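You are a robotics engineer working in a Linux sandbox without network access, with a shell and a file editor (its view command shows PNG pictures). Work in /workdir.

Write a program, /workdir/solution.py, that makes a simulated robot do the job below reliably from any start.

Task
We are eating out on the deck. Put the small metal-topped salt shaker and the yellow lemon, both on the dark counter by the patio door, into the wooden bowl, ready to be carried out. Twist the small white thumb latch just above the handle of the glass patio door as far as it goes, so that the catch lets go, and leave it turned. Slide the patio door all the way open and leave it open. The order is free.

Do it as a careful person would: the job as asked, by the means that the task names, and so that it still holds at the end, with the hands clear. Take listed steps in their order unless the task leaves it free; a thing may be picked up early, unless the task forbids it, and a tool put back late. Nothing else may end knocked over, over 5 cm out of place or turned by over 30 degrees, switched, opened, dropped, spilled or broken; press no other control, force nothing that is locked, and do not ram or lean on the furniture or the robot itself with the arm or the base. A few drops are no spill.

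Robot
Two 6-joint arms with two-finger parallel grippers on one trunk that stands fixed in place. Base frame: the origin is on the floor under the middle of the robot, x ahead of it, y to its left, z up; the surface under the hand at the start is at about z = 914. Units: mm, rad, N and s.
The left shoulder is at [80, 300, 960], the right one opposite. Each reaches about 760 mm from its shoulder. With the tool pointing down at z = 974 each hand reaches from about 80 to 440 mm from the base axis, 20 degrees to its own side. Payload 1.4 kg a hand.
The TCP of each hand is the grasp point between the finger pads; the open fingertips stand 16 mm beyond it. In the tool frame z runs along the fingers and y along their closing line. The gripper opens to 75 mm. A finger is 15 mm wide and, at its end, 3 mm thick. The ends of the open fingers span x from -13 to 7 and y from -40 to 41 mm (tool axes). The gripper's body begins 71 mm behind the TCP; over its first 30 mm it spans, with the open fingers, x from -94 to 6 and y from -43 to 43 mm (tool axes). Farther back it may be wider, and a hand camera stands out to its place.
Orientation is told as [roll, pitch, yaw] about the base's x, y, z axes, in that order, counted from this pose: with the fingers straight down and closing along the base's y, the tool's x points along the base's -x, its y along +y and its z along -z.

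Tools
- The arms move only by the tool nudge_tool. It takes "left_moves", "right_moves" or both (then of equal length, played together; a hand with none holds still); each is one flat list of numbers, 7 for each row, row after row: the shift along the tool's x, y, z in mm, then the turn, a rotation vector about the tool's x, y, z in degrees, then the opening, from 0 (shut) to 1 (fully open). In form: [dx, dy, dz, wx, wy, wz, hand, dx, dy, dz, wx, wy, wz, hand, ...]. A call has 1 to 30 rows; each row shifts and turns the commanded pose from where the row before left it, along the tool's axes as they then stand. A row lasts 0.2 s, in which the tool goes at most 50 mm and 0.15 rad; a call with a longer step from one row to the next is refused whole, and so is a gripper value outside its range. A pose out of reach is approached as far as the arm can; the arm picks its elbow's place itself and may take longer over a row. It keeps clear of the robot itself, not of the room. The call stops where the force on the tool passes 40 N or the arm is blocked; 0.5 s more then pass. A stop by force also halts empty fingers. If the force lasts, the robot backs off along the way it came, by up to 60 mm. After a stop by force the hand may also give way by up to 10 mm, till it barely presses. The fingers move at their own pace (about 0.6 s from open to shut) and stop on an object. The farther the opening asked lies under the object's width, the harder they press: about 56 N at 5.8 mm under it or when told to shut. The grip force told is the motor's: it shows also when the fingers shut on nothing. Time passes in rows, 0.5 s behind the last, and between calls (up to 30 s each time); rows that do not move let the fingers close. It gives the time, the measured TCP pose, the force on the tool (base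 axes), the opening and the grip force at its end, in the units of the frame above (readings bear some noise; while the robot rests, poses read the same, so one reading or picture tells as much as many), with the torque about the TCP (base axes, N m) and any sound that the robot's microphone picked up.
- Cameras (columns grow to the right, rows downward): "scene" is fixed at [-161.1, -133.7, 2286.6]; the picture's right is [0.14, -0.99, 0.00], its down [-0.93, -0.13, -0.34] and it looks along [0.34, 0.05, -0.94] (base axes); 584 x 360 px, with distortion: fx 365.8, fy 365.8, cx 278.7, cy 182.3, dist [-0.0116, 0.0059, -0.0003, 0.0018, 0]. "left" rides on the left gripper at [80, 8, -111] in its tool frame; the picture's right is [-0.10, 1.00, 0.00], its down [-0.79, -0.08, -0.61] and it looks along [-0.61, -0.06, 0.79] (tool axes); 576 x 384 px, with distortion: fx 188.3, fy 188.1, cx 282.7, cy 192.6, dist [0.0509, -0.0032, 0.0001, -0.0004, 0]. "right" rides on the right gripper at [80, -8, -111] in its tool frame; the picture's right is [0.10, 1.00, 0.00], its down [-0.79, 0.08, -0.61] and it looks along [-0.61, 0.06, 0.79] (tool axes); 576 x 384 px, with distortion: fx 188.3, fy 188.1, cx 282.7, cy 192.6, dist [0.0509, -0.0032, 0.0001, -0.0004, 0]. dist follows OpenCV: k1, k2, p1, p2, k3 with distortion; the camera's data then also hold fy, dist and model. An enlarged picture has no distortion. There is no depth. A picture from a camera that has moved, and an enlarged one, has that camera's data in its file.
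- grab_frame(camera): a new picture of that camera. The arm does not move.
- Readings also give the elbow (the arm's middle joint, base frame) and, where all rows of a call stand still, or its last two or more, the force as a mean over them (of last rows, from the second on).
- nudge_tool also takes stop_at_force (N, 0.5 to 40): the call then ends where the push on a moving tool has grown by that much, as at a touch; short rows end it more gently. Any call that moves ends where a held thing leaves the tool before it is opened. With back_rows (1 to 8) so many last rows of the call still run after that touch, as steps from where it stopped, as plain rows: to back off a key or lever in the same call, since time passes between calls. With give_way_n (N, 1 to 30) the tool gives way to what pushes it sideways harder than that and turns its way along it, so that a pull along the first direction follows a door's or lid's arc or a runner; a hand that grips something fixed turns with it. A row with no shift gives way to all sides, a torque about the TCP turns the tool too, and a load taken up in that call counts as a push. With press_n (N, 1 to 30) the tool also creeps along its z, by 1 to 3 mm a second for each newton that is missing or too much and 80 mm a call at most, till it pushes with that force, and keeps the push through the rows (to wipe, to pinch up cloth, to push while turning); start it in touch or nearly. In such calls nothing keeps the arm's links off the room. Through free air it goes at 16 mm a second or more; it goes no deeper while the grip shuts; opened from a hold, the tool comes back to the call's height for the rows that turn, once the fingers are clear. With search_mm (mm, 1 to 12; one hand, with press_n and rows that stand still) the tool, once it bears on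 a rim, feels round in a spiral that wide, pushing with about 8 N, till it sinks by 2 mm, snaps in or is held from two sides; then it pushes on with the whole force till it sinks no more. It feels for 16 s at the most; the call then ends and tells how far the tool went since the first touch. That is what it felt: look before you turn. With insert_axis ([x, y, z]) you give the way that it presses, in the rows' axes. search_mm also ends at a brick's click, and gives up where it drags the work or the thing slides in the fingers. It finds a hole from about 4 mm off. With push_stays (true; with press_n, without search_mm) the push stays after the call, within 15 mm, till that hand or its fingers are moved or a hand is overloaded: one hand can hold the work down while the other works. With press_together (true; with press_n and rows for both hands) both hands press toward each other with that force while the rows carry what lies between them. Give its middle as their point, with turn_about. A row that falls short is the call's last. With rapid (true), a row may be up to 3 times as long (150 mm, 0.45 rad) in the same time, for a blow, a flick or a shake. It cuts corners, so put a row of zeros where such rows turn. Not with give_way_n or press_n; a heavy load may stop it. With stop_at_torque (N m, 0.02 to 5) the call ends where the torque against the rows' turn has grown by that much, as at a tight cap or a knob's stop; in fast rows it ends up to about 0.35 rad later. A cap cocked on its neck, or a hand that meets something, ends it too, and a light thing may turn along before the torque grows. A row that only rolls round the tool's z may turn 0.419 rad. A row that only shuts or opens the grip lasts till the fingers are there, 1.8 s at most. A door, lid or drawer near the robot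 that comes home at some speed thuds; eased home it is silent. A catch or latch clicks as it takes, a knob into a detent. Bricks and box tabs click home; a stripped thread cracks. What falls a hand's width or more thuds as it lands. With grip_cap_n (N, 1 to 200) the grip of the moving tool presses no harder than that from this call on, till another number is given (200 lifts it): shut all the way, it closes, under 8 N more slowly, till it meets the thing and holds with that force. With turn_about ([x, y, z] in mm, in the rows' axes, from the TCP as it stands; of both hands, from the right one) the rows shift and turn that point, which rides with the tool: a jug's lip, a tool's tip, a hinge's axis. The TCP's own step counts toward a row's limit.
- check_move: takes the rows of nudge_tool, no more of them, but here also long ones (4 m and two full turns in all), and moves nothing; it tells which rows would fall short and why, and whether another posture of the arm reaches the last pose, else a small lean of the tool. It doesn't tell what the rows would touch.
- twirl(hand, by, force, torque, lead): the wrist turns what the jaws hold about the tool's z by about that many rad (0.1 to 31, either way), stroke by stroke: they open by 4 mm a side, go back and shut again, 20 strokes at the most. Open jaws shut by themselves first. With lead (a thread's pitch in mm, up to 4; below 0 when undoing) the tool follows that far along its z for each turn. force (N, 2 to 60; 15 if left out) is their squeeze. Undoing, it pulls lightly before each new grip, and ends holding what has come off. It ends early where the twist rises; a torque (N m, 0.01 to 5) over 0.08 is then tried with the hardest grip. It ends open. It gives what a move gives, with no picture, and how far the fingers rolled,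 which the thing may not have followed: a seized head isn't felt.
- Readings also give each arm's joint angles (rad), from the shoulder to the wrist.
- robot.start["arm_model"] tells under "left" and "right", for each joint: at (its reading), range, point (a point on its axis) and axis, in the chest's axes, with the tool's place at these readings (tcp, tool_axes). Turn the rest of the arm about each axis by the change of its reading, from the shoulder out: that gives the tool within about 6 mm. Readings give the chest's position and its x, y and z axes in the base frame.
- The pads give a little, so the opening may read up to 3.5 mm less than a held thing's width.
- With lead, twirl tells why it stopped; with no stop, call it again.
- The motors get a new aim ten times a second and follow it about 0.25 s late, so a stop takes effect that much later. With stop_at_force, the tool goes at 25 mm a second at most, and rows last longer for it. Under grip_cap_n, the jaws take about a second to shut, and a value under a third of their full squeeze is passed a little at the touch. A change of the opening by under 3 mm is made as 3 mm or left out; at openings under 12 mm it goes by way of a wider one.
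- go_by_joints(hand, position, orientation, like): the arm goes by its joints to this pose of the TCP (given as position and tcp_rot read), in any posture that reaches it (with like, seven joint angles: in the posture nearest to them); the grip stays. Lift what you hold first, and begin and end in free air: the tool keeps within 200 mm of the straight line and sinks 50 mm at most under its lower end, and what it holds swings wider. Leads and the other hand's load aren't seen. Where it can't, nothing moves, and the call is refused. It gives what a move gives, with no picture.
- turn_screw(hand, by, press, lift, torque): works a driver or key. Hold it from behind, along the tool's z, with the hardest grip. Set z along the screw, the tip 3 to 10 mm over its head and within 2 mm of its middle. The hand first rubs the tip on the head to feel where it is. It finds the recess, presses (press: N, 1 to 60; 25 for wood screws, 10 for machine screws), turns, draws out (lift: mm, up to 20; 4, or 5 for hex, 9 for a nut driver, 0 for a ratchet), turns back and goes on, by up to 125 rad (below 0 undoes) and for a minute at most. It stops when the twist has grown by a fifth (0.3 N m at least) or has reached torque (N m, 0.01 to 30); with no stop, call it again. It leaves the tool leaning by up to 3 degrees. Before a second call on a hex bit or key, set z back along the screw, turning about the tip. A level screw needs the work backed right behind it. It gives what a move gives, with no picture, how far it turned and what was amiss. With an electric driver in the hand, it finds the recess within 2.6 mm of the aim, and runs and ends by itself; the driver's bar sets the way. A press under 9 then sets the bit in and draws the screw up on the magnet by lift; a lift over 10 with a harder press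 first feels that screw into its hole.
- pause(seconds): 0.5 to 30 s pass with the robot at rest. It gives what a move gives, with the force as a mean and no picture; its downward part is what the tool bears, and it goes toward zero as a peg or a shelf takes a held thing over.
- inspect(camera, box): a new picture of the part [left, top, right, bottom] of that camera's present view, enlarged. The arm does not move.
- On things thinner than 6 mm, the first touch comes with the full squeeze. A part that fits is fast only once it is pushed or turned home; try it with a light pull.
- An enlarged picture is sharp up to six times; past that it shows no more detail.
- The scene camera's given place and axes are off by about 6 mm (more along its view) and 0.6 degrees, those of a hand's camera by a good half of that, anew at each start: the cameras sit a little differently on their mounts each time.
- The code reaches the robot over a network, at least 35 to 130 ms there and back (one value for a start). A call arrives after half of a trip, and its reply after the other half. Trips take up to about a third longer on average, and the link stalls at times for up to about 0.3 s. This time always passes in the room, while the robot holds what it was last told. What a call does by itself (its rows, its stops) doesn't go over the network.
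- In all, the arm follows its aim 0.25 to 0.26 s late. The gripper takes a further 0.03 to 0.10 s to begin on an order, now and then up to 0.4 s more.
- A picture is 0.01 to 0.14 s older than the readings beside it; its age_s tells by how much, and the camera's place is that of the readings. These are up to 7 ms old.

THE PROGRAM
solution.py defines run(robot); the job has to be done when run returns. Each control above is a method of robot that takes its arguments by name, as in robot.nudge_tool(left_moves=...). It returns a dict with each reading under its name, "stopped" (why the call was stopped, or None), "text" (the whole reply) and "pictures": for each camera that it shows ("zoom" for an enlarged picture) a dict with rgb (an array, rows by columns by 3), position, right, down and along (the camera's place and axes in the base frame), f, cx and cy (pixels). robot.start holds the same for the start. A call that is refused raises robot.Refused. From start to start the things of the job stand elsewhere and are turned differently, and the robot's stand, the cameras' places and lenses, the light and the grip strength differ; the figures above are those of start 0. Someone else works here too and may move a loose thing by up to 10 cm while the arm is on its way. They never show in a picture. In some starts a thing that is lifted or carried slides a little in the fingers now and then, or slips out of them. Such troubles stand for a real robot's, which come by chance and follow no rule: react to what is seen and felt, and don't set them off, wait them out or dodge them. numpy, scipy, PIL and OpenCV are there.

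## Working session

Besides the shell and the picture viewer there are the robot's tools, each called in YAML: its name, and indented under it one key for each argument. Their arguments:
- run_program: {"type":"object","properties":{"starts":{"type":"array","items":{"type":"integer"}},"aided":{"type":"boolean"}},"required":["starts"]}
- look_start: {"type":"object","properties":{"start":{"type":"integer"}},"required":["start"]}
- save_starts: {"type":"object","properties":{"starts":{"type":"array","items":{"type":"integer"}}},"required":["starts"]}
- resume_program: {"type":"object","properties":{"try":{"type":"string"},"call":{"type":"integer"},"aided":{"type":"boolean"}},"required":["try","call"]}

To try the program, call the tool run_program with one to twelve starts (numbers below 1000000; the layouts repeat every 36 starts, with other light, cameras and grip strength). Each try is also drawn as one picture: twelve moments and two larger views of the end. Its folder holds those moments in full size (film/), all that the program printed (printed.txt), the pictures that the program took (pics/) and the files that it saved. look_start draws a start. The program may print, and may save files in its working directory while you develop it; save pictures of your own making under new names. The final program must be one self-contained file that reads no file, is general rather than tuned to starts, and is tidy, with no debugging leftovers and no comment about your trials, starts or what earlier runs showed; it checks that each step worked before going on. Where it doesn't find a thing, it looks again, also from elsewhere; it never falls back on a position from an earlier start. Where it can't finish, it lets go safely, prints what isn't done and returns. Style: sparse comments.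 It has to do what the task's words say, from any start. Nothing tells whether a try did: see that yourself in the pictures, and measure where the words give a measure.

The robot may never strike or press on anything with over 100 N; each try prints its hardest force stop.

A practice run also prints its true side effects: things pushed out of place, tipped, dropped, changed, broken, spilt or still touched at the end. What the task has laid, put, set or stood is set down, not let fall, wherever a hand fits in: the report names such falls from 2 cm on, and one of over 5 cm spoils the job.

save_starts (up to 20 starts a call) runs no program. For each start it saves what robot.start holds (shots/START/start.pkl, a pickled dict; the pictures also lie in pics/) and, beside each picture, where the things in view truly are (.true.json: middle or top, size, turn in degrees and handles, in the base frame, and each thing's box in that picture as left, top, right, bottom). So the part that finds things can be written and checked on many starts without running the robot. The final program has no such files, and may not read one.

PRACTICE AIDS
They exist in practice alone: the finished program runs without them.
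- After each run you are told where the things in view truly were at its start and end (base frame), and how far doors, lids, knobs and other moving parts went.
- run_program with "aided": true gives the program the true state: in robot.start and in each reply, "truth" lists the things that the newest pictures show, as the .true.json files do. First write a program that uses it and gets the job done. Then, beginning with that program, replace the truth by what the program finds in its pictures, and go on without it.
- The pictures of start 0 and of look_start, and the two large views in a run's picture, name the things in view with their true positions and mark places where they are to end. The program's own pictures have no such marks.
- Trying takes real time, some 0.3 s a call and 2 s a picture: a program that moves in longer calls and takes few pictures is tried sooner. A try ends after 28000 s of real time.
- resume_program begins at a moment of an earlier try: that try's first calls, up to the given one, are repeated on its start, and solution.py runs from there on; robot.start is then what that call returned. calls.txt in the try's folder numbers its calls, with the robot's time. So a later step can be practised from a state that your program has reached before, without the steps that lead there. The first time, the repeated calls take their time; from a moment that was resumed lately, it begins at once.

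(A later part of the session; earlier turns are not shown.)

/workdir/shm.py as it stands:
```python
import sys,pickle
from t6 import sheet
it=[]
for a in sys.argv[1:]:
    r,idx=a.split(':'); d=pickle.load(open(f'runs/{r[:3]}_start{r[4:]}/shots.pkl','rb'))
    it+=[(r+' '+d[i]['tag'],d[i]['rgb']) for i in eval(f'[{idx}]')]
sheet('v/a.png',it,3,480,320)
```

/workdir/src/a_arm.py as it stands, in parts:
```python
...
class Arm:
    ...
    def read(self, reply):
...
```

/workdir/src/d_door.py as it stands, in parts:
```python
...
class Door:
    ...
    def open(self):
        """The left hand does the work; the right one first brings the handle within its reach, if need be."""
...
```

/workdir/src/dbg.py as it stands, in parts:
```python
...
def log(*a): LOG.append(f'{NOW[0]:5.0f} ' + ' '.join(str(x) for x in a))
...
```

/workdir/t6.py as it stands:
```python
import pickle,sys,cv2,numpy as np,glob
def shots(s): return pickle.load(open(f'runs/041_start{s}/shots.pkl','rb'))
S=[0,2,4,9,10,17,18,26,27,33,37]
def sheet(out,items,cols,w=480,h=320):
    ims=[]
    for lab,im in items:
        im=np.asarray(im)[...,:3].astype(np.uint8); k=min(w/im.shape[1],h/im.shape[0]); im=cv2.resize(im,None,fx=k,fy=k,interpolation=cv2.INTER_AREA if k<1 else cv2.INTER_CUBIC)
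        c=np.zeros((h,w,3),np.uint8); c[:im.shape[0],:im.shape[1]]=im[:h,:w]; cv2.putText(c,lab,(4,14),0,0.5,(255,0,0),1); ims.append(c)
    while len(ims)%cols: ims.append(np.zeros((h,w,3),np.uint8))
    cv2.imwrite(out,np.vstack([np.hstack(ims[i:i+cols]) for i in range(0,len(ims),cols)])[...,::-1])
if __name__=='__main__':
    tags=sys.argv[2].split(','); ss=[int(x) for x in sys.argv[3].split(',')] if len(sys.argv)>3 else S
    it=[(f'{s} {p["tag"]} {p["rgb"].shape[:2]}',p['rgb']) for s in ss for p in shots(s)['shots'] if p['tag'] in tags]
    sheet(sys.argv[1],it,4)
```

```bash
cd /workdir && grep -v "settle\|pic\|also" runs/046_start5/log.txt | sed -n '/leaf right/,$p' | cut -c1-170 | grep -v STOP
```

```text
   90 leaf right [ 2.3 -6.5  2.2] [-1.05, 0.0, 0.89]
   93 near [ 6.3 -3.   2.6] roll -0.5 latch 2 0.83
   99 touch [ -20.1    0.5 1124.7] [-5.7 -2.  -1. ] None
  102 latch grip 12.0 [ -20.2   -0.5 1123.6] -0.2744276631358601
  105 latch 45.59525994794776 [ 0.5 -0.1 -0.2] False None 12.0
  106 latch 52.51183995854854 48.63180130770741 [ 0.5 -0.4  0.2] False None 12.0
  106 latch 55.51183995854854 50.29355325938709 [ 0.8 -0.2  0.3] True None 12.0
  107 latch 58.51183995854854 50.69438256592178 [1.2 0.1 0.3] False None 12.0
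  114 latch seen 48 0.81
  127 leaf left [ 4.5  1.4 20.4] [6.82, 48.0, 0.7]
  129 near [-2.3  0.4  1. ] roll 6.5 latch 52 0.66
  137 bar 0 15.6 [-32.9  31.9 985.5] [-31.  35. 980.] -1.0
  145 bar -70.0 14.8 [-42.4  15.2 987.3] [-42.9  15.3 980. ] -68.0
  147 -2 s-65 need21.0 glide k0.15 d-1.8 [ 13. -27.   3.] [0.4 1.2 0.1] 14.6 41.0 
  148 0 s-65 need23.0 glide k0.15 d2.2 [  7. -25.   4.] [0.1 0.9 0.3] 14.6 41.0 
  150 0 s-64 need24.9 glide k0.20 d0.0 [ 10. -29.   3.] [0.3 1.  0.1] 14.6 41.0 
  151 3 s-64 need26.9 glide k0.30 d2.1 [  8. -28.   2.] [0.1 0.7 0.6] 14.6 41.0 
  153 5 s-64 need28.9 tug 35.0 d2.2 [ 5. -3.  1.] [ 0.1  0.2 -0.1] 14.4 41.0 row 6 (left hand): the arm was blocked 
  156 10 s-62 need30.8 tug 35.0 d5.3 [ 4. -2. -1.] [-0.   0.1  0.3] 14.2 41.0 row 9 (left hand): the force on the too
  160 19 s-61 need31.9 tug 34.0 d8.4 [-3.  1.  0.] [-0.1 -0.1  0.2] 14.2 40.0 row 11 (left hand): the arm was blocked
  163 26 s-59 need32.2 tug 34.0 d7.7 [0. 0. 1.] [ 0.1  0.1 -0. ] 14.4 40.0 row 11 (left hand): the arm was blocked
  167 34 s-58 need32.6 tug 34.0 d8.0 [ 1. -0.  0.] [-0.1  0.1  0.1] 14.4 40.0 row 11 (left hand): the arm was blocked
  170 42 s-57 need32.9 tug 34.0 d8.0 [ 2. -1.  0.] [-0.1  0.   0.2] 14.4 40.0 row 11 (left hand): the arm was blocked
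  179 bar 0 15.6 [-32.9  74.6 982.2] [-32.1  77.2 980. ] -2.0
  187 bar -70.0 14.6 [-42.5  59.3 985.1] [-44.   58.2 980. ] -67.0
  190 48 s-65 need33.2 tug 34.0 d5.7 [-4.  1. -1.] [-0.1  0.   0.1] 14.4 40.0 row 9 (left hand): the force on the too
  194 55 s-63 need34.0 tug 33.0 d7.0 [ 6. -2.  0.] [-0.   0.   0.2] 14.4 39.0 row 10 (left hand): the arm was blocked
  197 62 s-62 need34.0 tug 33.0 d6.6 [-2.  1.  0.] [-0.1 -0.1  0.2] 14.2 39.0 row 11 (left hand): the arm was blocked
  200 69 s-61 need34.0 tug 33.0 d7.6 [-4.  0. -1.] [-0.1 -0.1  0.2] 14.2 39.0 row 11 (left hand): the arm was blocked
  204 76 s-59 need34.0 tug 33.5 d7.3 [ 3. -1. -1.] [ 0.  -0.1  0.1] 14.2 39.0 row 10 (left hand): the arm was blocked
  207 84 s-58 need34.0 tug 33.5 d7.9 [-0. -1.  0.] [-0.1 -0.1  0.1] 14.2 39.0 row 10 (left hand): the arm was blocked
  210 90 s-58 need34.0 tug 33.5 d5.7 [-3.  0.  0.] [-0.1 -0.1  0.2] 14.4 39.0 row 10 (left hand): the arm was blocked
  219 bar 0 15.4 [-32.7 122.9 983.2] [-31.7 125.  980. ] -1.0
  227 bar -70.0 14.8 [-42.2 106.8 984.6] [-43.6 106.4 980. ] -68.0
  230 99 s-66 need34.0 tug 34.5 d8.9 [-1. -0. -0.] [-0.1  0.   0.1] 14.4 40.0 row 10 (left hand): the arm was blocked
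  233 108 s-64 need34.0 tug 34.5 d9.1 [-5.  1.  0.] [-0.  -0.1  0.3] 14.4 40.0 row 10 (left hand): the arm was blocked
  237 117 s-63 need34.0 tug 35.0 d9.3 [1. 1. 0.] [0.  0.1 0.1] 14.4 40.0 row 10 (left hand): the arm was blocked
  240 125 s-61 need34.0 tug 35.0 d7.9 [-0. -1.  0.] [0.  0.1 0. ] 14.4 40.0 row 10 (left hand): the arm was blocked
  243 132 s-61 need34.0 tug 35.0 d6.7 [ 5. -0. -0.] [0.  0.1 0. ] 14.4 40.0 row 10 (left hand): the arm was blocked
  247 140 s-60 need34.0 tug 35.0 d8.2 [-1.  2. -0.] [-0.1 -0.1  0.1] 14.4 40.0 row 10 (left hand): the arm was blocked
  250 147 s-59 need34.0 tug 35.0 d6.7 [-0. -0.  1.] [0.  0.1 0.1] 14.4 40.0 row 10 (left hand): the arm was blocked
  254 153 s-58 need34.0 tug 35.0 d5.9 [ 3. -1. -1.] [-0.1 -0.1  0.2] 14.4 40.0 row 10 (left hand): the arm was blocked
  257 164 s-57 need34.0 tug 36.5 d11.0 [ 2. -1.  2.] [0.1 0.1 0.2] 14.4 41.0 row 10 (left hand): the arm was blocked
  266 bar 0 15.4 [-33.6 195.8 983.7] [-31.7 198.6 980. ] -1.0
  273 bar -70.0 14.8 [-41.2 178.7 984.1] [-43.6 179.3 980. ] -68.0
  276 172 s-66 need34.0 tug 36.5 d8.7 [-1. -0.  1.] [0.1 0.1 0.1] 14.2 41.0 row 10 (left hand): the arm was blocked
  280 185 s-65 need34.0 tug 36.5 d12.9 [0. 0. 0.] [-0.1 -0.1  0.3] 14.2 41.0 row 10 (left hand): the arm was blocked
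  283 197 s-63 need34.0 tug 37.0 d12.1 [ 1.  0. -0.] [0.1 0.  0.3] 14.2 41.0 row 10 (left hand): the arm was blocked
  286 208 s-62 need34.0 tug 37.0 d10.4 [-4.  0. -0.] [ 0.  -0.1  0.4] 14.0 41.0 row 10 (left hand): the arm was blocked
  290 220 s-60 need34.0 tug 37.0 d12.7 [ 0. -0.  2.] [0.1 0.1 0.2] 14.0 41.0 row 10 (left hand): the arm was blocked
  293 234 s-59 need34.0 tug 37.0 d14.1 [-1. -0.  0.] [-0.  -0.1  0.1] 14.0 41.0 row 10 (left hand): the arm was blocked
  296 244 s-57 need34.0 tug 37.5 d9.8 [-4. -1.  2.] [-0.   0.  -0.2] 14.0 41.0 row 10 (left hand): the arm was blocked
  305 bar 0 17.0 [-32.2 277.4 975.2] [-31.3 279.3 980. ] -0.0
  313 bar -70.0 14.8 [-40.9 260.7 983.2] [-43.2 260.6 980. ] -68.0
  316 255 s-66 need34.0 tug 37.5 d10.3 [-2.  0.  1.] [0.  0.1 0.2] 14.2 41.0 row 10 (left hand): the arm was blocked
  319 265 s-64 need34.0 tug 37.5 d10.8 [2. 0. 0.] [0.1 0.  0.3] 14.2 41.0 row 10 (left hand): the arm was blocked
  323 276 s-63 need34.0 tug 38.0 d10.5 [-1. -1. -0.] [0.2 0.1 0.2] 14.0 41.0 row 10 (left hand): the arm was blocked
  326 291 s-61 need34.0 tug 38.0 d15.4 [ 1. -0.  2.] [0.2 0.2 0.1] 14.0 41.0 row 10 (left hand): the arm was blocked
  329 303 s-60 need34.0 tug 38.5 d12.2 [-1.  1.  1.] [0.1 0.  0.1] 14.0 41.0 row 10 (left hand): the arm was blocked
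  333 315 s-59 need34.0 tug 38.5 d11.8 [-5. -1.  0.] [-0.2 -0.1  0. ] 14.0 41.0 row 10 (left hand): the arm was blocked
  336 326 s-58 need34.0 tug 38.5 d10.3 [-5. -2.  0.] [-0.1 -0.1  0. ] 14.0 41.0 row 10 (left hand): the arm was blocked
  339 342 s-56 need34.0 tug 38.5 d16.1 [4. 1. 0.] [-0.1  0.1  0.1] 14.0 41.0 row 10 (left hand): the arm was blocked
  343 355 s-55 need34.0 tug 38.5 d13.0 [-1. -1. -0.] [ 0.  -0.   0.3] 14.0 41.0 row 10 (left hand): the arm was blocked
  346 367 s-54 need34.0 tug 38.5 d12.7 [-1. -1.  0.] [ 0.1 -0.   0.2] 14.0 41.0 row 10 (left hand): the arm was blocked
  349 380 s-53 need34.0 tug 38.5 d12.2 [ 0. -0.  0.] [0.1 0.  0.2] 14.0 41.0 row 10 (left hand): the arm was blocked
  358 bar 0 16.8 [-29.6 412.8 974.5] [-30.7 414.6 980. ] -0.0
  365 bar 65.0 16.0 [-39.8 427.8 980.9] [-41.1 429.3 980. ] 62.0
  368 389 s60 need34.0 tug 38.5 d9.2 [ 0. -1.  0.] [ 0.4 -0.2 -0.1] 16.0 41.0 row 10 (left hand): the arm was blocked
  372 401 s59 need34.0 tug 38.5 d12.2 [ 1. -0. -0.] [ 0.3 -0.  -0.1] 16.0 41.0 row 10 (left hand): the arm was blocked
  375 412 s57 need34.0 tug 38.5 d11.4 [-1.  1.  1.] [ 0.2 -0.1 -0.1] 16.0 41.0 row 10 (left hand): the arm was blocked
  378 422 s55 need34.0 tug 38.5 d9.2 [-1. -1.  0.] [ 0.2 -0.1 -0.1] 16.0 41.0 row 10 (left hand): the arm was blocked
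  387 bar 0 16.8 [-27.7 454.4 972.6] [-28.4 456.7 980. ] -0.0
  395 bar 69.0 16.0 [-41.1 470.9 980.8] [-39.9 471.3 980. ] 68.0
  398 432 s66 need34.0 tug 38.5 d10.3 [-2. -0. -1.] [ 0.4 -0.1 -0.1] 16.0 41.0 row 9 (left hand): the arm was blocked 
  401 441 s65 need34.0 tug 38.0 d9.4 [-1. -0. -1.] [ 0.4 -0.2 -0.1] 16.0 41.0 row 9 (left hand): the arm was blocked 
  404 449 s63 need34.0 tug 38.0 d7.8 [ 6. -1.  1.] [-0.1  0.1 -0.1] 16.0 41.0 row 10 (left hand): the arm was blocked
  408 457 s61 need34.0 tug 38.0 d7.5 [-3. -1. -0.] [ 0.3 -0.2 -0.2] 16.0 41.0 row 10 (left hand): the arm was blocked
  411 466 s59 need34.0 tug 38.0 d9.7 [ 5. -0. -2.] [ 0.3 -0.1 -0.1] 16.0 41.0 row 10 (left hand): the arm was blocked
  414 476 s58 need34.0 tug 37.5 d9.2 [-3. -0.  1.] [-0.1  0.1 -0.1] 16.0 41.0 row 10 (left hand): the arm was blocked
  423 bar 0 16.8 [-28.4 507.8 973.5] [-27.4 510.6 980. ] -0.0
  431 bar 70.0 16.0 [-40.7 524.3 981.7] [-39.3 524.8 980. ] 69.0
  434 482 s67 need34.0 tug 37.5 d6.0 [ 4.  0. -1.] [ 0.5 -0.2 -0.1] 16.0 41.0 row 10 (left hand): the arm was blocked
  437 491 s66 need34.0 tug 37.5 d9.7 [ 6. -1. -1.] [ 0.1  0.1 -0.1] 16.0 41.0 row 9 (left hand): the arm was blocked 
  441 501 s64 need34.0 tug 37.5 d9.4 [1. 0. 0.] [ 0.3  0.  -0.1] 16.0 41.0 row 10 (left hand): the arm was blocked
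  444 508 s62 need34.0 tug 37.0 d7.4 [-0. -0.  0.] [0.2 0.  0.1] 16.0 41.0 row 10 (left hand): the arm was blocked
  447 514 s61 need34.0 tug 37.0 d6.0 [ 1. -1. -0.] [ 0.1 -0.  -0.2] 16.0 41.0 row 10 (left hand): the arm was blocked
  451 520 s59 need34.0 tug 37.0 d5.8 [-0. -0.  0.] [ 0.2 -0.1 -0.1] 16.0 41.0 row 10 (left hand): the arm was blocked
  454 527 s57 need34.0 tug 38.0 d7.4 [-0. -2. -0.] [ 0.1  0.  -0.1] 15.8 42.0 row 10 (left hand): the arm was blocked
  463 bar 0 15.8 [-28.  558.7 979.7] [-26.7 562.3 980. ] -1.0
  470 bar 70.0 16.0 [-40.9 575.  981.9] [-38.6 576.1 980. ] 69.0
  474 533 s68 need34.0 tug 38.0 d5.2 [ 1. -0.  1.] [ 0.2  0.  -0.1] 16.0 42.0 row 10 (left hand): the arm was blocked
  477 540 s66 need34.0 tug 38.5 d7.3 [-2. -2.  1.] [ 0.2 -0.1 -0.1] 16.0 43.0 row 10 (left hand): the arm was blocked
  480 551 s65 need34.0 tug 38.5 d11.3 [ 1. -1.  1.] [-0.1  0.1  0. ] 16.0 43.0 row 10 (left hand): the arm was blocked
  484 561 s63 need34.0 tug 38.5 d10.0 [-4. -1.  2.] [-0.2  0.1 -0.2] 16.0 43.0 row 10 (left hand): the arm was blocked
  487 570 s61 need34.0 tug 38.5 d9.1 [ 1. -0. -0.] [-0.   0.1 -0. ] 16.0 43.0 row 10 (left hand): the arm was blocked
  490 578 s60 need34.0 tug 38.5 d8.0 [-5. -1.  0.] [-0.3  0.   0. ] 16.0 43.0 row 10 (left hand): the arm was blocked
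  494 586 s59 need34.0 tug 38.5 d7.3 [-4. -1. -0.] [-0.2  0.  -0. ] 16.0 43.0 row 10 (left hand): the arm was blocked
  497 593 s57 need34.0 tug 38.5 d7.6 [ 4. -0. -1.] [ 0.3 -0.   0.1] 16.0 43.0 row 10 (left hand): the arm was blocked
  506 bar 0 15.6 [-26.9 623.3 983.4] [-26.4 628.2 980. ] -2.0
  514 bar 70.0 16.2 [-40.5 640.2 982.6] [-38.4 640.9 980. ] 69.0
  517 599 s68 need34.0 tug 38.5 d5.4 [ 2. -1.  0.] [0.1 0.1 0. ] 16.0 43.0 row 10 (left hand): the arm was blocked
  520 607 s66 need34.0 tug 38.5 d8.8 [-3. -1.  1.] [0.1 0.  0. ] 16.0 44.0 row 10 (left hand): the arm was blocked
  524 616 s65 need34.0 tug 38.5 d8.8 [ 2. -0. -1.] [0.1 0.  0.1] 16.0 44.0 row 10 (left hand): the arm was blocked
  527 623 s63 need34.0 tug 38.5 d6.6 [ 3. -0. -1.] [ 0.2 -0.   0.1] 16.0 44.0 row 10 (left hand): the arm was blocked
  530 630 s61 need34.0 tug 38.5 d6.9 [3. 1. 0.] [0.1 0.1 0. ] 16.0 44.0 row 10 (left hand): the arm was blocked
  534 635 s60 need34.0 tug 38.5 d5.7 [ 2. -0.  0.] [0.1 0.1 0. ] 16.0 44.0 row 10 (left hand): the arm was blocked
  537 640 s58 need34.0 tug 38.5 d4.5 [-1. -1.  1.] [ 0.1 -0.1 -0.1] 16.0 45.0 row 10 (left hand): the arm was blocked
  540 647 s57 need34.0 tug 38.5 d6.7 [-2. -2.  0.] [ 0.1 -0.  -0.1] 16.0 46.0 row 10 (left hand): the arm was blocked
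  549 bar 0 15.6 [-26.6 677.1 983.7] [-26.4 681.6 980. ] -2.0
  557 bar 70.0 16.4 [-40.5 693.7 982.9] [-38.4 694.7 980. ] 69.0
  560 650 s68 need34.0 tug 38.5 d3.6 [-1. -1.  0.] [-0.1  0.  -0.1] 16.2 46.0 row 10 (left hand): the arm was blocked
  564 661 s67 need34.0 tug 38.5 d10.4 [-2.  0.  0.] [0.  0.  0.1] 16.2 47.0 row 10 (left hand): the arm was blocked
  567 667 s65 need34.0 tug 38.5 d6.6 [-1. -1. -1.] [ 0. -0. -0.] 16.2 47.0 row 10 (left hand): the arm was blocked
  570 674 s64 need34.0 tug 38.5 d6.9 [-0. -0. -0.] [ 0.2  0.  -0.1] 16.2 47.0 row 10 (left hand): the arm was blocked
  574 680 s62 need34.0 tug 38.5 d5.6 [-5. -2. -1.] [-0.2  0.   0. ] 16.0 47.0 row 10 (left hand): the arm was blocked
  577 684 s61 need34.0 tug 38.5 d4.4 [-4. -2.  0.] [ 0.1  0.  -0. ] 16.0 48.0 row 10 (left hand): the arm was blocked
  580 689 s59 need34.0 tug 38.5 d4.7 [ 1.  0. -0.] [ 0.   0.1 -0.1] 16.0 48.0 row 10 (left hand): the arm was blocked
  584 693 s57 need34.0 tug 38.5 d4.3 [-1. -1.  1.] [ 0.   0.1 -0.1] 16.0 48.0 row 10 (left hand): the arm was blocked
  587 698 s55 need34.0 tug 38.5 d5.4 [-1. -2.  0.] [ 0.1 -0.1 -0.1] 16.0 48.0 row 11 (left hand): the force on the to
  590 704 s53 need34.0 tug 38.5 d5.1 [2. 0. 1.] [-0.   0.  -0.3] 16.0 47.0 row 11 (left hand): the force on the to
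  594 709 s52 need34.0 tug 38.5 d5.6 [ 0. -1. -0.] [-0.   0.1  0. ] 16.0 46.0 row 11 (left hand): the force on the to
  603 bar 0 15.2 [-24.7 737.5 982.4] [-25.1 744.1 980. ] -3.0
  610 bar 64.0 16.6 [-37.6 754.9 983.4] [-35.5 754.7 980. ] 63.0
  614 712 s62 need34.0 tug 38.5 d2.4 [6. 2. 0.] [-0.   0.1  0.2] 16.4 45.0 row 11 (left hand): the force on the to
  617 717 s61 need34.0 tug 38.5 d5.1 [-0. -1. -0.] [ 0.1  0.  -0. ] 16.4 44.0 row 10 (left hand): the arm was blocked
  620 723 s59 need34.0 tug 38.5 d6.7 [-0. -1.  1.] [-0.1  0.2  0.2] 16.4 45.0 row 10 (left hand): the force on the to
  624 730 s58 need34.0 tug 38.0 d6.6 [ 9.  4. -1.] [-0.1  0.2  0.4] 16.4 44.0 row 11 (left hand): the force on the to
  627 734 s56 need34.0 tug 37.0 d3.5 [5. 2. 1.] [-0.2  0.2  0. ] 16.2 43.0 row 11 (left hand): the force on the to
  630 738 s55 need34.0 tug 36.0 d4.6 [-0. -1. -1.] [0.  0.1 0.2] 16.2 42.0 row 10 (left hand): the force on the to
  634 743 s54 need34.0 tug 35.0 d4.6 [ 6.  2. -1.] [ 0.1 -0.1 -0.2] 16.2 41.0 row 11 (left hand): the force on the to
  638 746 s52 need34.0 tug 33.5 d2.9 [ 2. -0.  0.] [ 0.   0.  -0.2] 16.2 40.0 row 11 (left hand): the force on the to
  641 745 s51 need34.0 tug 32.5 d-0.6 [-3. -3.  1.] [ 0.2 -0.3 -0.5] 16.2 39.0 row 11 (left hand): the force on the to
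  644 746 s50 need34.0 tug 32.5 d0.5 [-2. -2. -0.] [ 0.2 -0.2 -0.4] 16.2 39.0 row 11 (left hand): the force on the to
  648 745 s49 need34.0 tug 32.5 d-0.6 [-4. -3. -1.] [ 0.3 -0.4 -0.5] 16.2 39.0 row 11 (left hand): the force on the to
  649 end 744.9858099905593
```

```bash
cd /workdir && cat > door_tab.py <<'E'
import sys,re,glob,numpy as np
for d in sys.argv[1:]:
  for f in sorted(glob.glob(f'runs/{d}*/log.txt')):
    L=open(f).read().split('\n'); rows=[]
    for l in L:
        m=re.match(r'\s*(\d+) (-?\d+) s(-?\d+) need([\d.]+) (\w+) (\S+) d(-?[\d.]+)(.*)',l)
        if m: rows.append((int(m[2]),m[5],float(m[7]),'force' in m[8],'blocked' in m[8],float(m[6].lstrip('k')),int(m[1])))
    room=[l for l in L if ' room ' in l][0].split('room')[1]
    print(f.split('/')[1],room,'n',len(rows),'t',rows[-1][6]-rows[0][6] if rows else 0)
    s=''
    for a in range(0,760,75):
        r=[x for x in rows if a-(50 if a==0 else 0)<=x[0]<a+75]
        if r:
            t=[x for x in r if x[1]=='tug']
            s+=f' |{a}: g{len(r)-len(t)} t{len(t)}'+(f'@{np.mean([x[5] for x in t]):.0f}' if t else '')+f' F{sum(x[3] for x in r)}B{sum(x[4] for x in r)}'
    print('   ',s)
E
python3 door_tab.py 045 046
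```

```text
045_start0  [612.3 -92.    0. ] 0.039999999999999813 0.7172787 n 60 t 196
     |0: g9 t0 F0B0 |75: g4 t0 F0B0 |150: g4 t0 F0B0 |225: g4 t0 F0B0 |300: g4 t1@34 F0B1 |375: g5 t0 F0B0 |450: g6 t0 F0B0 |525: g7 t0 F0B0 |600: g8 t0 F0B0 |675: g0 t8@35 F3B5
045_start17  [562.  409.2   0. ] 44.744 0.61875695 n 93 t 185
     |0: g7 t4@35 F0B0 |75: g5 t1@36 F0B0 |150: g4 t0 F0B0 |225: g5 t0 F0B0 |300: g6 t0 F0B0 |375: g0 t6@36 F0B0 |450: g0 t10@35 F0B0 |525: g0 t13@34 F0B0 |600: g0 t19@34 F0B0 |675: g0 t13@34 F0B0
045_start2  [ 716.  -149.3    0. ] 0.15999999999999992 0.7062891 n 24 t 121
     |0: g4 t8@36 F1B3 |75: g0 t11@36 F1B0 |150: g0 t1@36 F0B0
045_start9  [ 668.3 -145.    -0. ] -0.14 0.76943266 n 8 t 13
     |0: g6 t2@36 F0B2
046_start1  [679.4 -90.   -0. ] -0.28400000000000003 0.684703 n 61 t 201
     |0: g9 t0 F0B0 |75: g3 t1@36 F0B1 |150: g4 t0 F0B0 |225: g2 t1@34 F0B1 |300: g0 t4@32 F0B4 |375: g2 t4@32 F0B4 |450: g5 t1@34 F0B1 |525: g7 t0 F0B0 |600: g8 t0 F0B0 |675: g0 t10@35 F3B7
046_start17  [562.  409.2   0. ] 44.744 0.61875695 n 88 t 192
     |0: g9 t2@36 F0B0 |75: g4 t1@36 F0B0 |150: g5 t0 F0B0 |225: g4 t0 F0B0 |300: g5 t0 F0B0 |375: g4 t3@35 F0B0 |450: g0 t10@35 F0B0 |525: g0 t11@36 F0B0 |600: g4 t6@37 F1B0 |675: g0 t13@36 F6B0 |750: g0 t7@31 F7B0
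046_start2  [ 716.  -149.3    0. ] 0.15999999999999992 0.7062891 n 66 t 371
     |0: g3 t9@36 F0B2 |75: g0 t8@38 F2B0 |150: g0 t4@36 F1B3 |225: g0 t5@36 F1B4 |300: g0 t3@37 F0B3 |375: g0 t3@38 F1B2 |450: g0 t5@36 F0B5 |525: g0 t6@35 F0B6 |600: g0 t7@34 F0B7 |675: g0 t13@34 F10B3
046_start5  [657.8 -87.2  -0. ] -0.050400000000000195 0.6935806 n 99 t 501
     |0: g4 t10@34 F2B8 |75: g0 t10@34 F0B10 |150: g0 t7@36 F0B7 |225: g0 t6@38 F0B6 |300: g0 t6@38 F0B6 |375: g0 t8@38 F0B8 |450: g0 t9@37 F0B9 |525: g0 t10@38 F0B10 |600: g0 t11@38 F0B11 |675: g0 t18@37 F13B5
046_start8  [ 696.1 -107.4    0. ] 0.039999999999999925 0.72782016 n 79 t 348
     |0: g4 t6@34 F4B2 |75: g0 t6@34 F1B5 |150: g0 t6@34 F0B6 |225: g0 t5@35 F0B5 |300: g0 t5@36 F0B5 |375: g0 t5@37 F0B5 |450: g0 t6@36 F0B6 |525: g0 t7@34 F0B7 |600: g0 t10@34 F0B10 |675: g0 t17@33 F14B3 |750: g0 t2@32 F2B0
046_start9  [ 668.3 -145.    -0. ] -0.14 0.76943266 n 0 t 0
    
```

```bash
cd /workdir && grep "pic" runs/046_start17/log.txt | head -20; ls runs/046_start17 runs/046_start17/film; python3 shm.py 046_17:6,7,8,9,10,11
```

```text
    8 pic 0 zoom
   12 pic 1 right
   14 pic 2 right
   18 pic 3 right
   21 pic 4 right
   34 pic 5 right
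   38 pic 6 right
   51 pic 7 right
   53 pic 8 right
   55 pic 9 right
   58 pic 10 right
   71 pic 11 right
   74 pic 12 right
   87 pic 13 right
   94 pic 14 left
   96 pic 15 left
  119 pic 16 left
  129 pic 17 left
  132 pic 18 left
runs/046_start17:
calls.txt
film
film.png
log.txt
pics
printed.txt
shots.pkl
solution.py

runs/046_start17/film:
00_0s.png
01_23s.png
02_40s.png
03_67s.png
04_84s.png
05_109s.png
06_131s.png
07_166s.png
08_195s.png
09_242s.png
10_285s.png
11_352s.png
```

```bash
cd /workdir && python3 shm.py 046_17:7,10,11,12,13 && cat runs/046_start17/printed.txt | head -30
```

```text
t 352.4 stops 14
```

View /workdir/v/a.png

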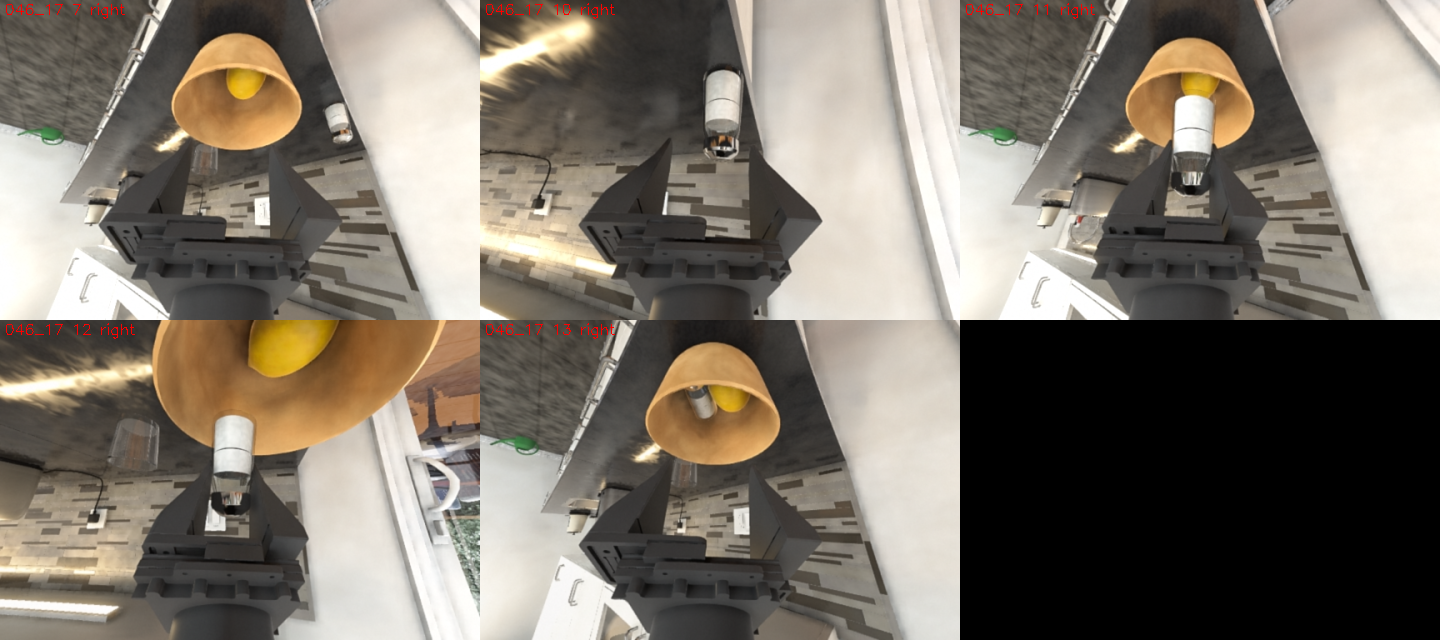

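```bash
cd /workdir && for f in runs/04[2346]_start*/log.txt; do echo "$f: $(grep -E ' down ' $f | sed 's/  */ /g' | cut -d' ' -f2,4- | tr '\n' '|' | cut -c1-260)"; done; grep -h "lies" runs/046_start*/log.txt | head -40
```

```text
runs/042_start0/log.txt: 37 [-0.3 -0.4 -0.8] [ 0.6 -5.1 2.5] 53.0|69 [-3.5 -9.8 9.8] [-1. -4.2 3.6] 38.1|
runs/042_start2/log.txt: 34 [-0.2 0.2 -1.2] [ 1.9 -5.6 1.5] 51.7|67 [2.6 0.5 0.6] [ 0.8 3.4 -1.5] 37.4|
runs/042_start21/log.txt: 
runs/042_start37/log.txt: 42 [-0.6 -0.6 -0.4] [ 2.1 -5.2 2.2] 53.5|79 [-0. -2.3 2.3] [2.3 0. 0.1] 36.4|
runs/043_start13/log.txt: 34 [ 1. -2. -6.] [ 1.1 -5.9 1.5] 53.4|34 [ 1.1 -4.9 -7.9] [ 2.4 -4.2 1.8] 53.4|65 [-0.5 -1. -5.5] [-1.6 -0.1 -0.4] 37.0|
runs/043_start17/log.txt: 41 [ 1.3 -0.4 -7.6] [ 6.5 -0.1 2.7] 53.8|76 [ 1. 4.2 -3.1] [7. 2.3 5.4] 37.2|77 [ 0.6 4.1 -3.5] [5.9 2.4 6. ] 37.2|
runs/043_start18/log.txt: 33 [ 0.1 -1. -0.6] [ 4.9 -4.9 3.6] 37.1|65 [-1.1 0.2 -8.4] [ 3.2 -5.9 2.7] 59.7|66 [-1. 0.6 -8.7] [ 2.6 -4.4 3.5] 59.3|95 [ 1.4 0.4 -4.2] [ 2.2 -4.8 2.7] 37.1|
runs/043_start19/log.txt: 34 [ 2. -1.6 -1. ] [ 3.1 -4.2 4. ] 37.4|71 [ 0.4 -0.9 -6.4] [ 4.3 -8.4 2.6] 51.5|72 [ 0.4 -0.9 -7.1] [ 4.5 -5.8 3.2] 51.2|103 [-2.1 -1.3 -0.2] [ 0.4 -3.7 4.3] 37.1|
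runs/043_start21/log.txt: 
runs/043_start24/log.txt: 37 [-0.9 -0.7 -1.5] [ 0.2 -2.2 1.9] 56.4|70 [-0.8 1. 1.5] [ 4. -5.7 7.6] 37.5|
runs/043_start3/log.txt: 39 [-0.1 0.4 1.7] [ 2.1 -3.9 5. ] 53.6|70 [ 1.1 -2.4 4.4] [ 2.5 -3.5 8.7] 38.0|
runs/043_start9/log.txt: 32 [-1.3 0.6 -0.6] [ 1. -1.6 4.3] 36.7|
runs/044_start14/log.txt: 42 [-0.8 -4.8 1.4] [ 3.6 -6.1 5.3] 51.7|77 [5.2 0.1 1.5] [-1.4 4.7 3.2] 38.0|78 [5. 0.4 1.3] [ 3.6 -2.7 7.9] 38.0|
runs/044_start21/log.txt: 64 [ 0.9 0.6 -2. ] [ 4.4 -1. 4.4] 36.3|65 [ 0.8 0.4 -2.4] [ 5.5 -1. 7.7] 36.3|96 [0.3 2.2 8.4] [ 1.4 -4.3 8.9] 52.6|127 [ 1.1 -0.6 -0.3] [ 3.7 -5.1 4.2] 37.1|
runs/044_start22/log.txt: 39 [0.4 2. 1.2] [ 2.2 -1.7 5.4] 55.2|76 [-0.3 1.3 -4.4] [ 2.4 -5.2 2.7] 38.4|
runs/044_start9/log.txt: 30 [ 0.3 -0.4 0.3] [ 2.3 -3.2 4.5] 37.4|64 [-0.9 2.4 5.8] [ 2.2 -2.1 5.9] 51.3|92 [ 2.1 0.4 -5.7] [ 1.7 -4. 2.4] 37.4|
runs/046_start1/log.txt: 42 [-0.2 0.9 -7.5] [ 0.6 -4.7 0.4] 52.2|43 [-0.1 0.7 -8. ] [ 0.3 -2.2 1.8] 52.2|79 [ 3.5 -3.3 -3.4] [ 2.8 -8.1 2.8] 38.0|80 [ 3.5 -3.7 -6.9] [-0.3 -1.2 0.7] 38.0|81 [ 3.7 -3.4 -7. ] [ 2.7 -6.2 4.3] 38.0|
runs/046_start17/log.txt: 44 [ 1.7 -2. -3. ] [ 5.3 -0.7 1.1] 54.0|45 [ 1.8 -1.7 -4.4] [ 0.2 -1.7 3.1] 54.0|80 [ 6.3 -0.9 13. ] [ 4.2 -2. 7.7] 36.8|
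runs/046_start2/log.txt: 37 [-0.3 0.9 -3.4] [ 0.6 -1.9 3. ] 51.7|38 [-0.4 0.9 -3.6] [ 0.9 -3.4 6.7] 51.7|69 [ 2.2 -0.6 -1.5] [ 1.7 -2.1 1.4] 37.0|70 [ 1.9 -2.2 -2.9] [ 1. -3.4 5.2] 37.0|
runs/046_start5/log.txt: 39 [ 0.3 0.2 -5.8] [ 1.1 -3. 0.2] 58.8|40 [ 0.1 -0.1 -6.2] [ 2.4 -6.2 3.4] 58.8|73 [-1.5 0.1 -4.4] [ 0.5 -3.4 3.7] 37.8|74 [-1.7 0.5 -4.6] [-0.5 3.4 2.8] 37.8|
runs/046_start8/log.txt: 42 [-0.1 -0.5 -6.7] [ 0.6 -4.5 0.9] 52.6|42 [ 0. -0.5 -8.2] [ 1.2 -3.8 5.1] 52.6|74 [ 3.4 -0.2 5.6] [ 3.2 -4.4 10.4] 37.1|
runs/046_start9/log.txt: 32 [ 0. -0. -1.] [ 2. -4.3 3.5] 36.7|63 [-1.2 1.4 -1.2] [ 0.8 -3.7 5.9] 51.7|91 [ 2.6 5.5 -2.7] [-0.2 -3.9 6.2] 36.7|92 [ 1.6 5.8 -3. ] [ 1.3 -5.9 7.6] 36.7|
   49    lies [-14.6  12.4 -19. ] [-0.2 -1.   0. ]
   67    lies [-14.7  11.8 -19. ] [-0.2 -1.   0. ]
   87    lies [-23.8  14.5 -19. ] [-0.2 -1.   0. ]
   87    lies [ 19.  -17.9  -3.5] [0. 0. 1.]
   51    lies [-19.8   9.3 -19. ] [ 1.  -0.1  0. ]
   71    lies [-23.5   2.9 -19. ] [0.3 1.  0. ]
   87    lies [-23.3  18.6 -19. ] [0.9 0.5 0. ]
   87    lies [  3.8 -17.   -3.5] [0. 0. 1.]
   44    lies [-10.5  23.1 -19. ] [-0.3  0.9  0. ]
   59    lies [-10.7  23.  -19. ] [-0.3  0.9  0. ]
   78    lies [-28.8  10.6 -19. ] [-0.3  1.   0. ]
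   78    lies [22.5  1.8 -3.5] [0. 0. 1.]
   46    lies [  0.1  -3.7 -19. ] [ 0.5 -0.9  0. ]
   62    lies [  0.3  -4.4 -19. ] [ 0.5 -0.9  0. ]
   82    lies [-23.7 -13.3 -19. ] [ 0.5 -0.8  0. ]
   82    lies [21.5  8.3 -3.5] [0. 0. 1.]
   48    lies [  5.5  16.9 -19. ] [-0.1  1.   0. ]
   63    lies [  5.7  17.  -19. ] [-0.1  1.   0. ]
   82    lies [ 17.1  17.5 -19. ] [-0.2  1.   0. ]
   82    lies [-23.3  -7.4  -3.5] [0. 0. 1.]
   68    lies [-12.9   3.8 -19. ] [ 0.3 -1.   0. ]
   82    lies [-24.8  14.9 -19. ] [1.  0.1 0. ]
   98    lies [  8.9  24.2 -19. ] [-0.7  0.7  0. ]
   98    lies [ -3.9 -26.3  -3.5] [0. 0. 1.]
```

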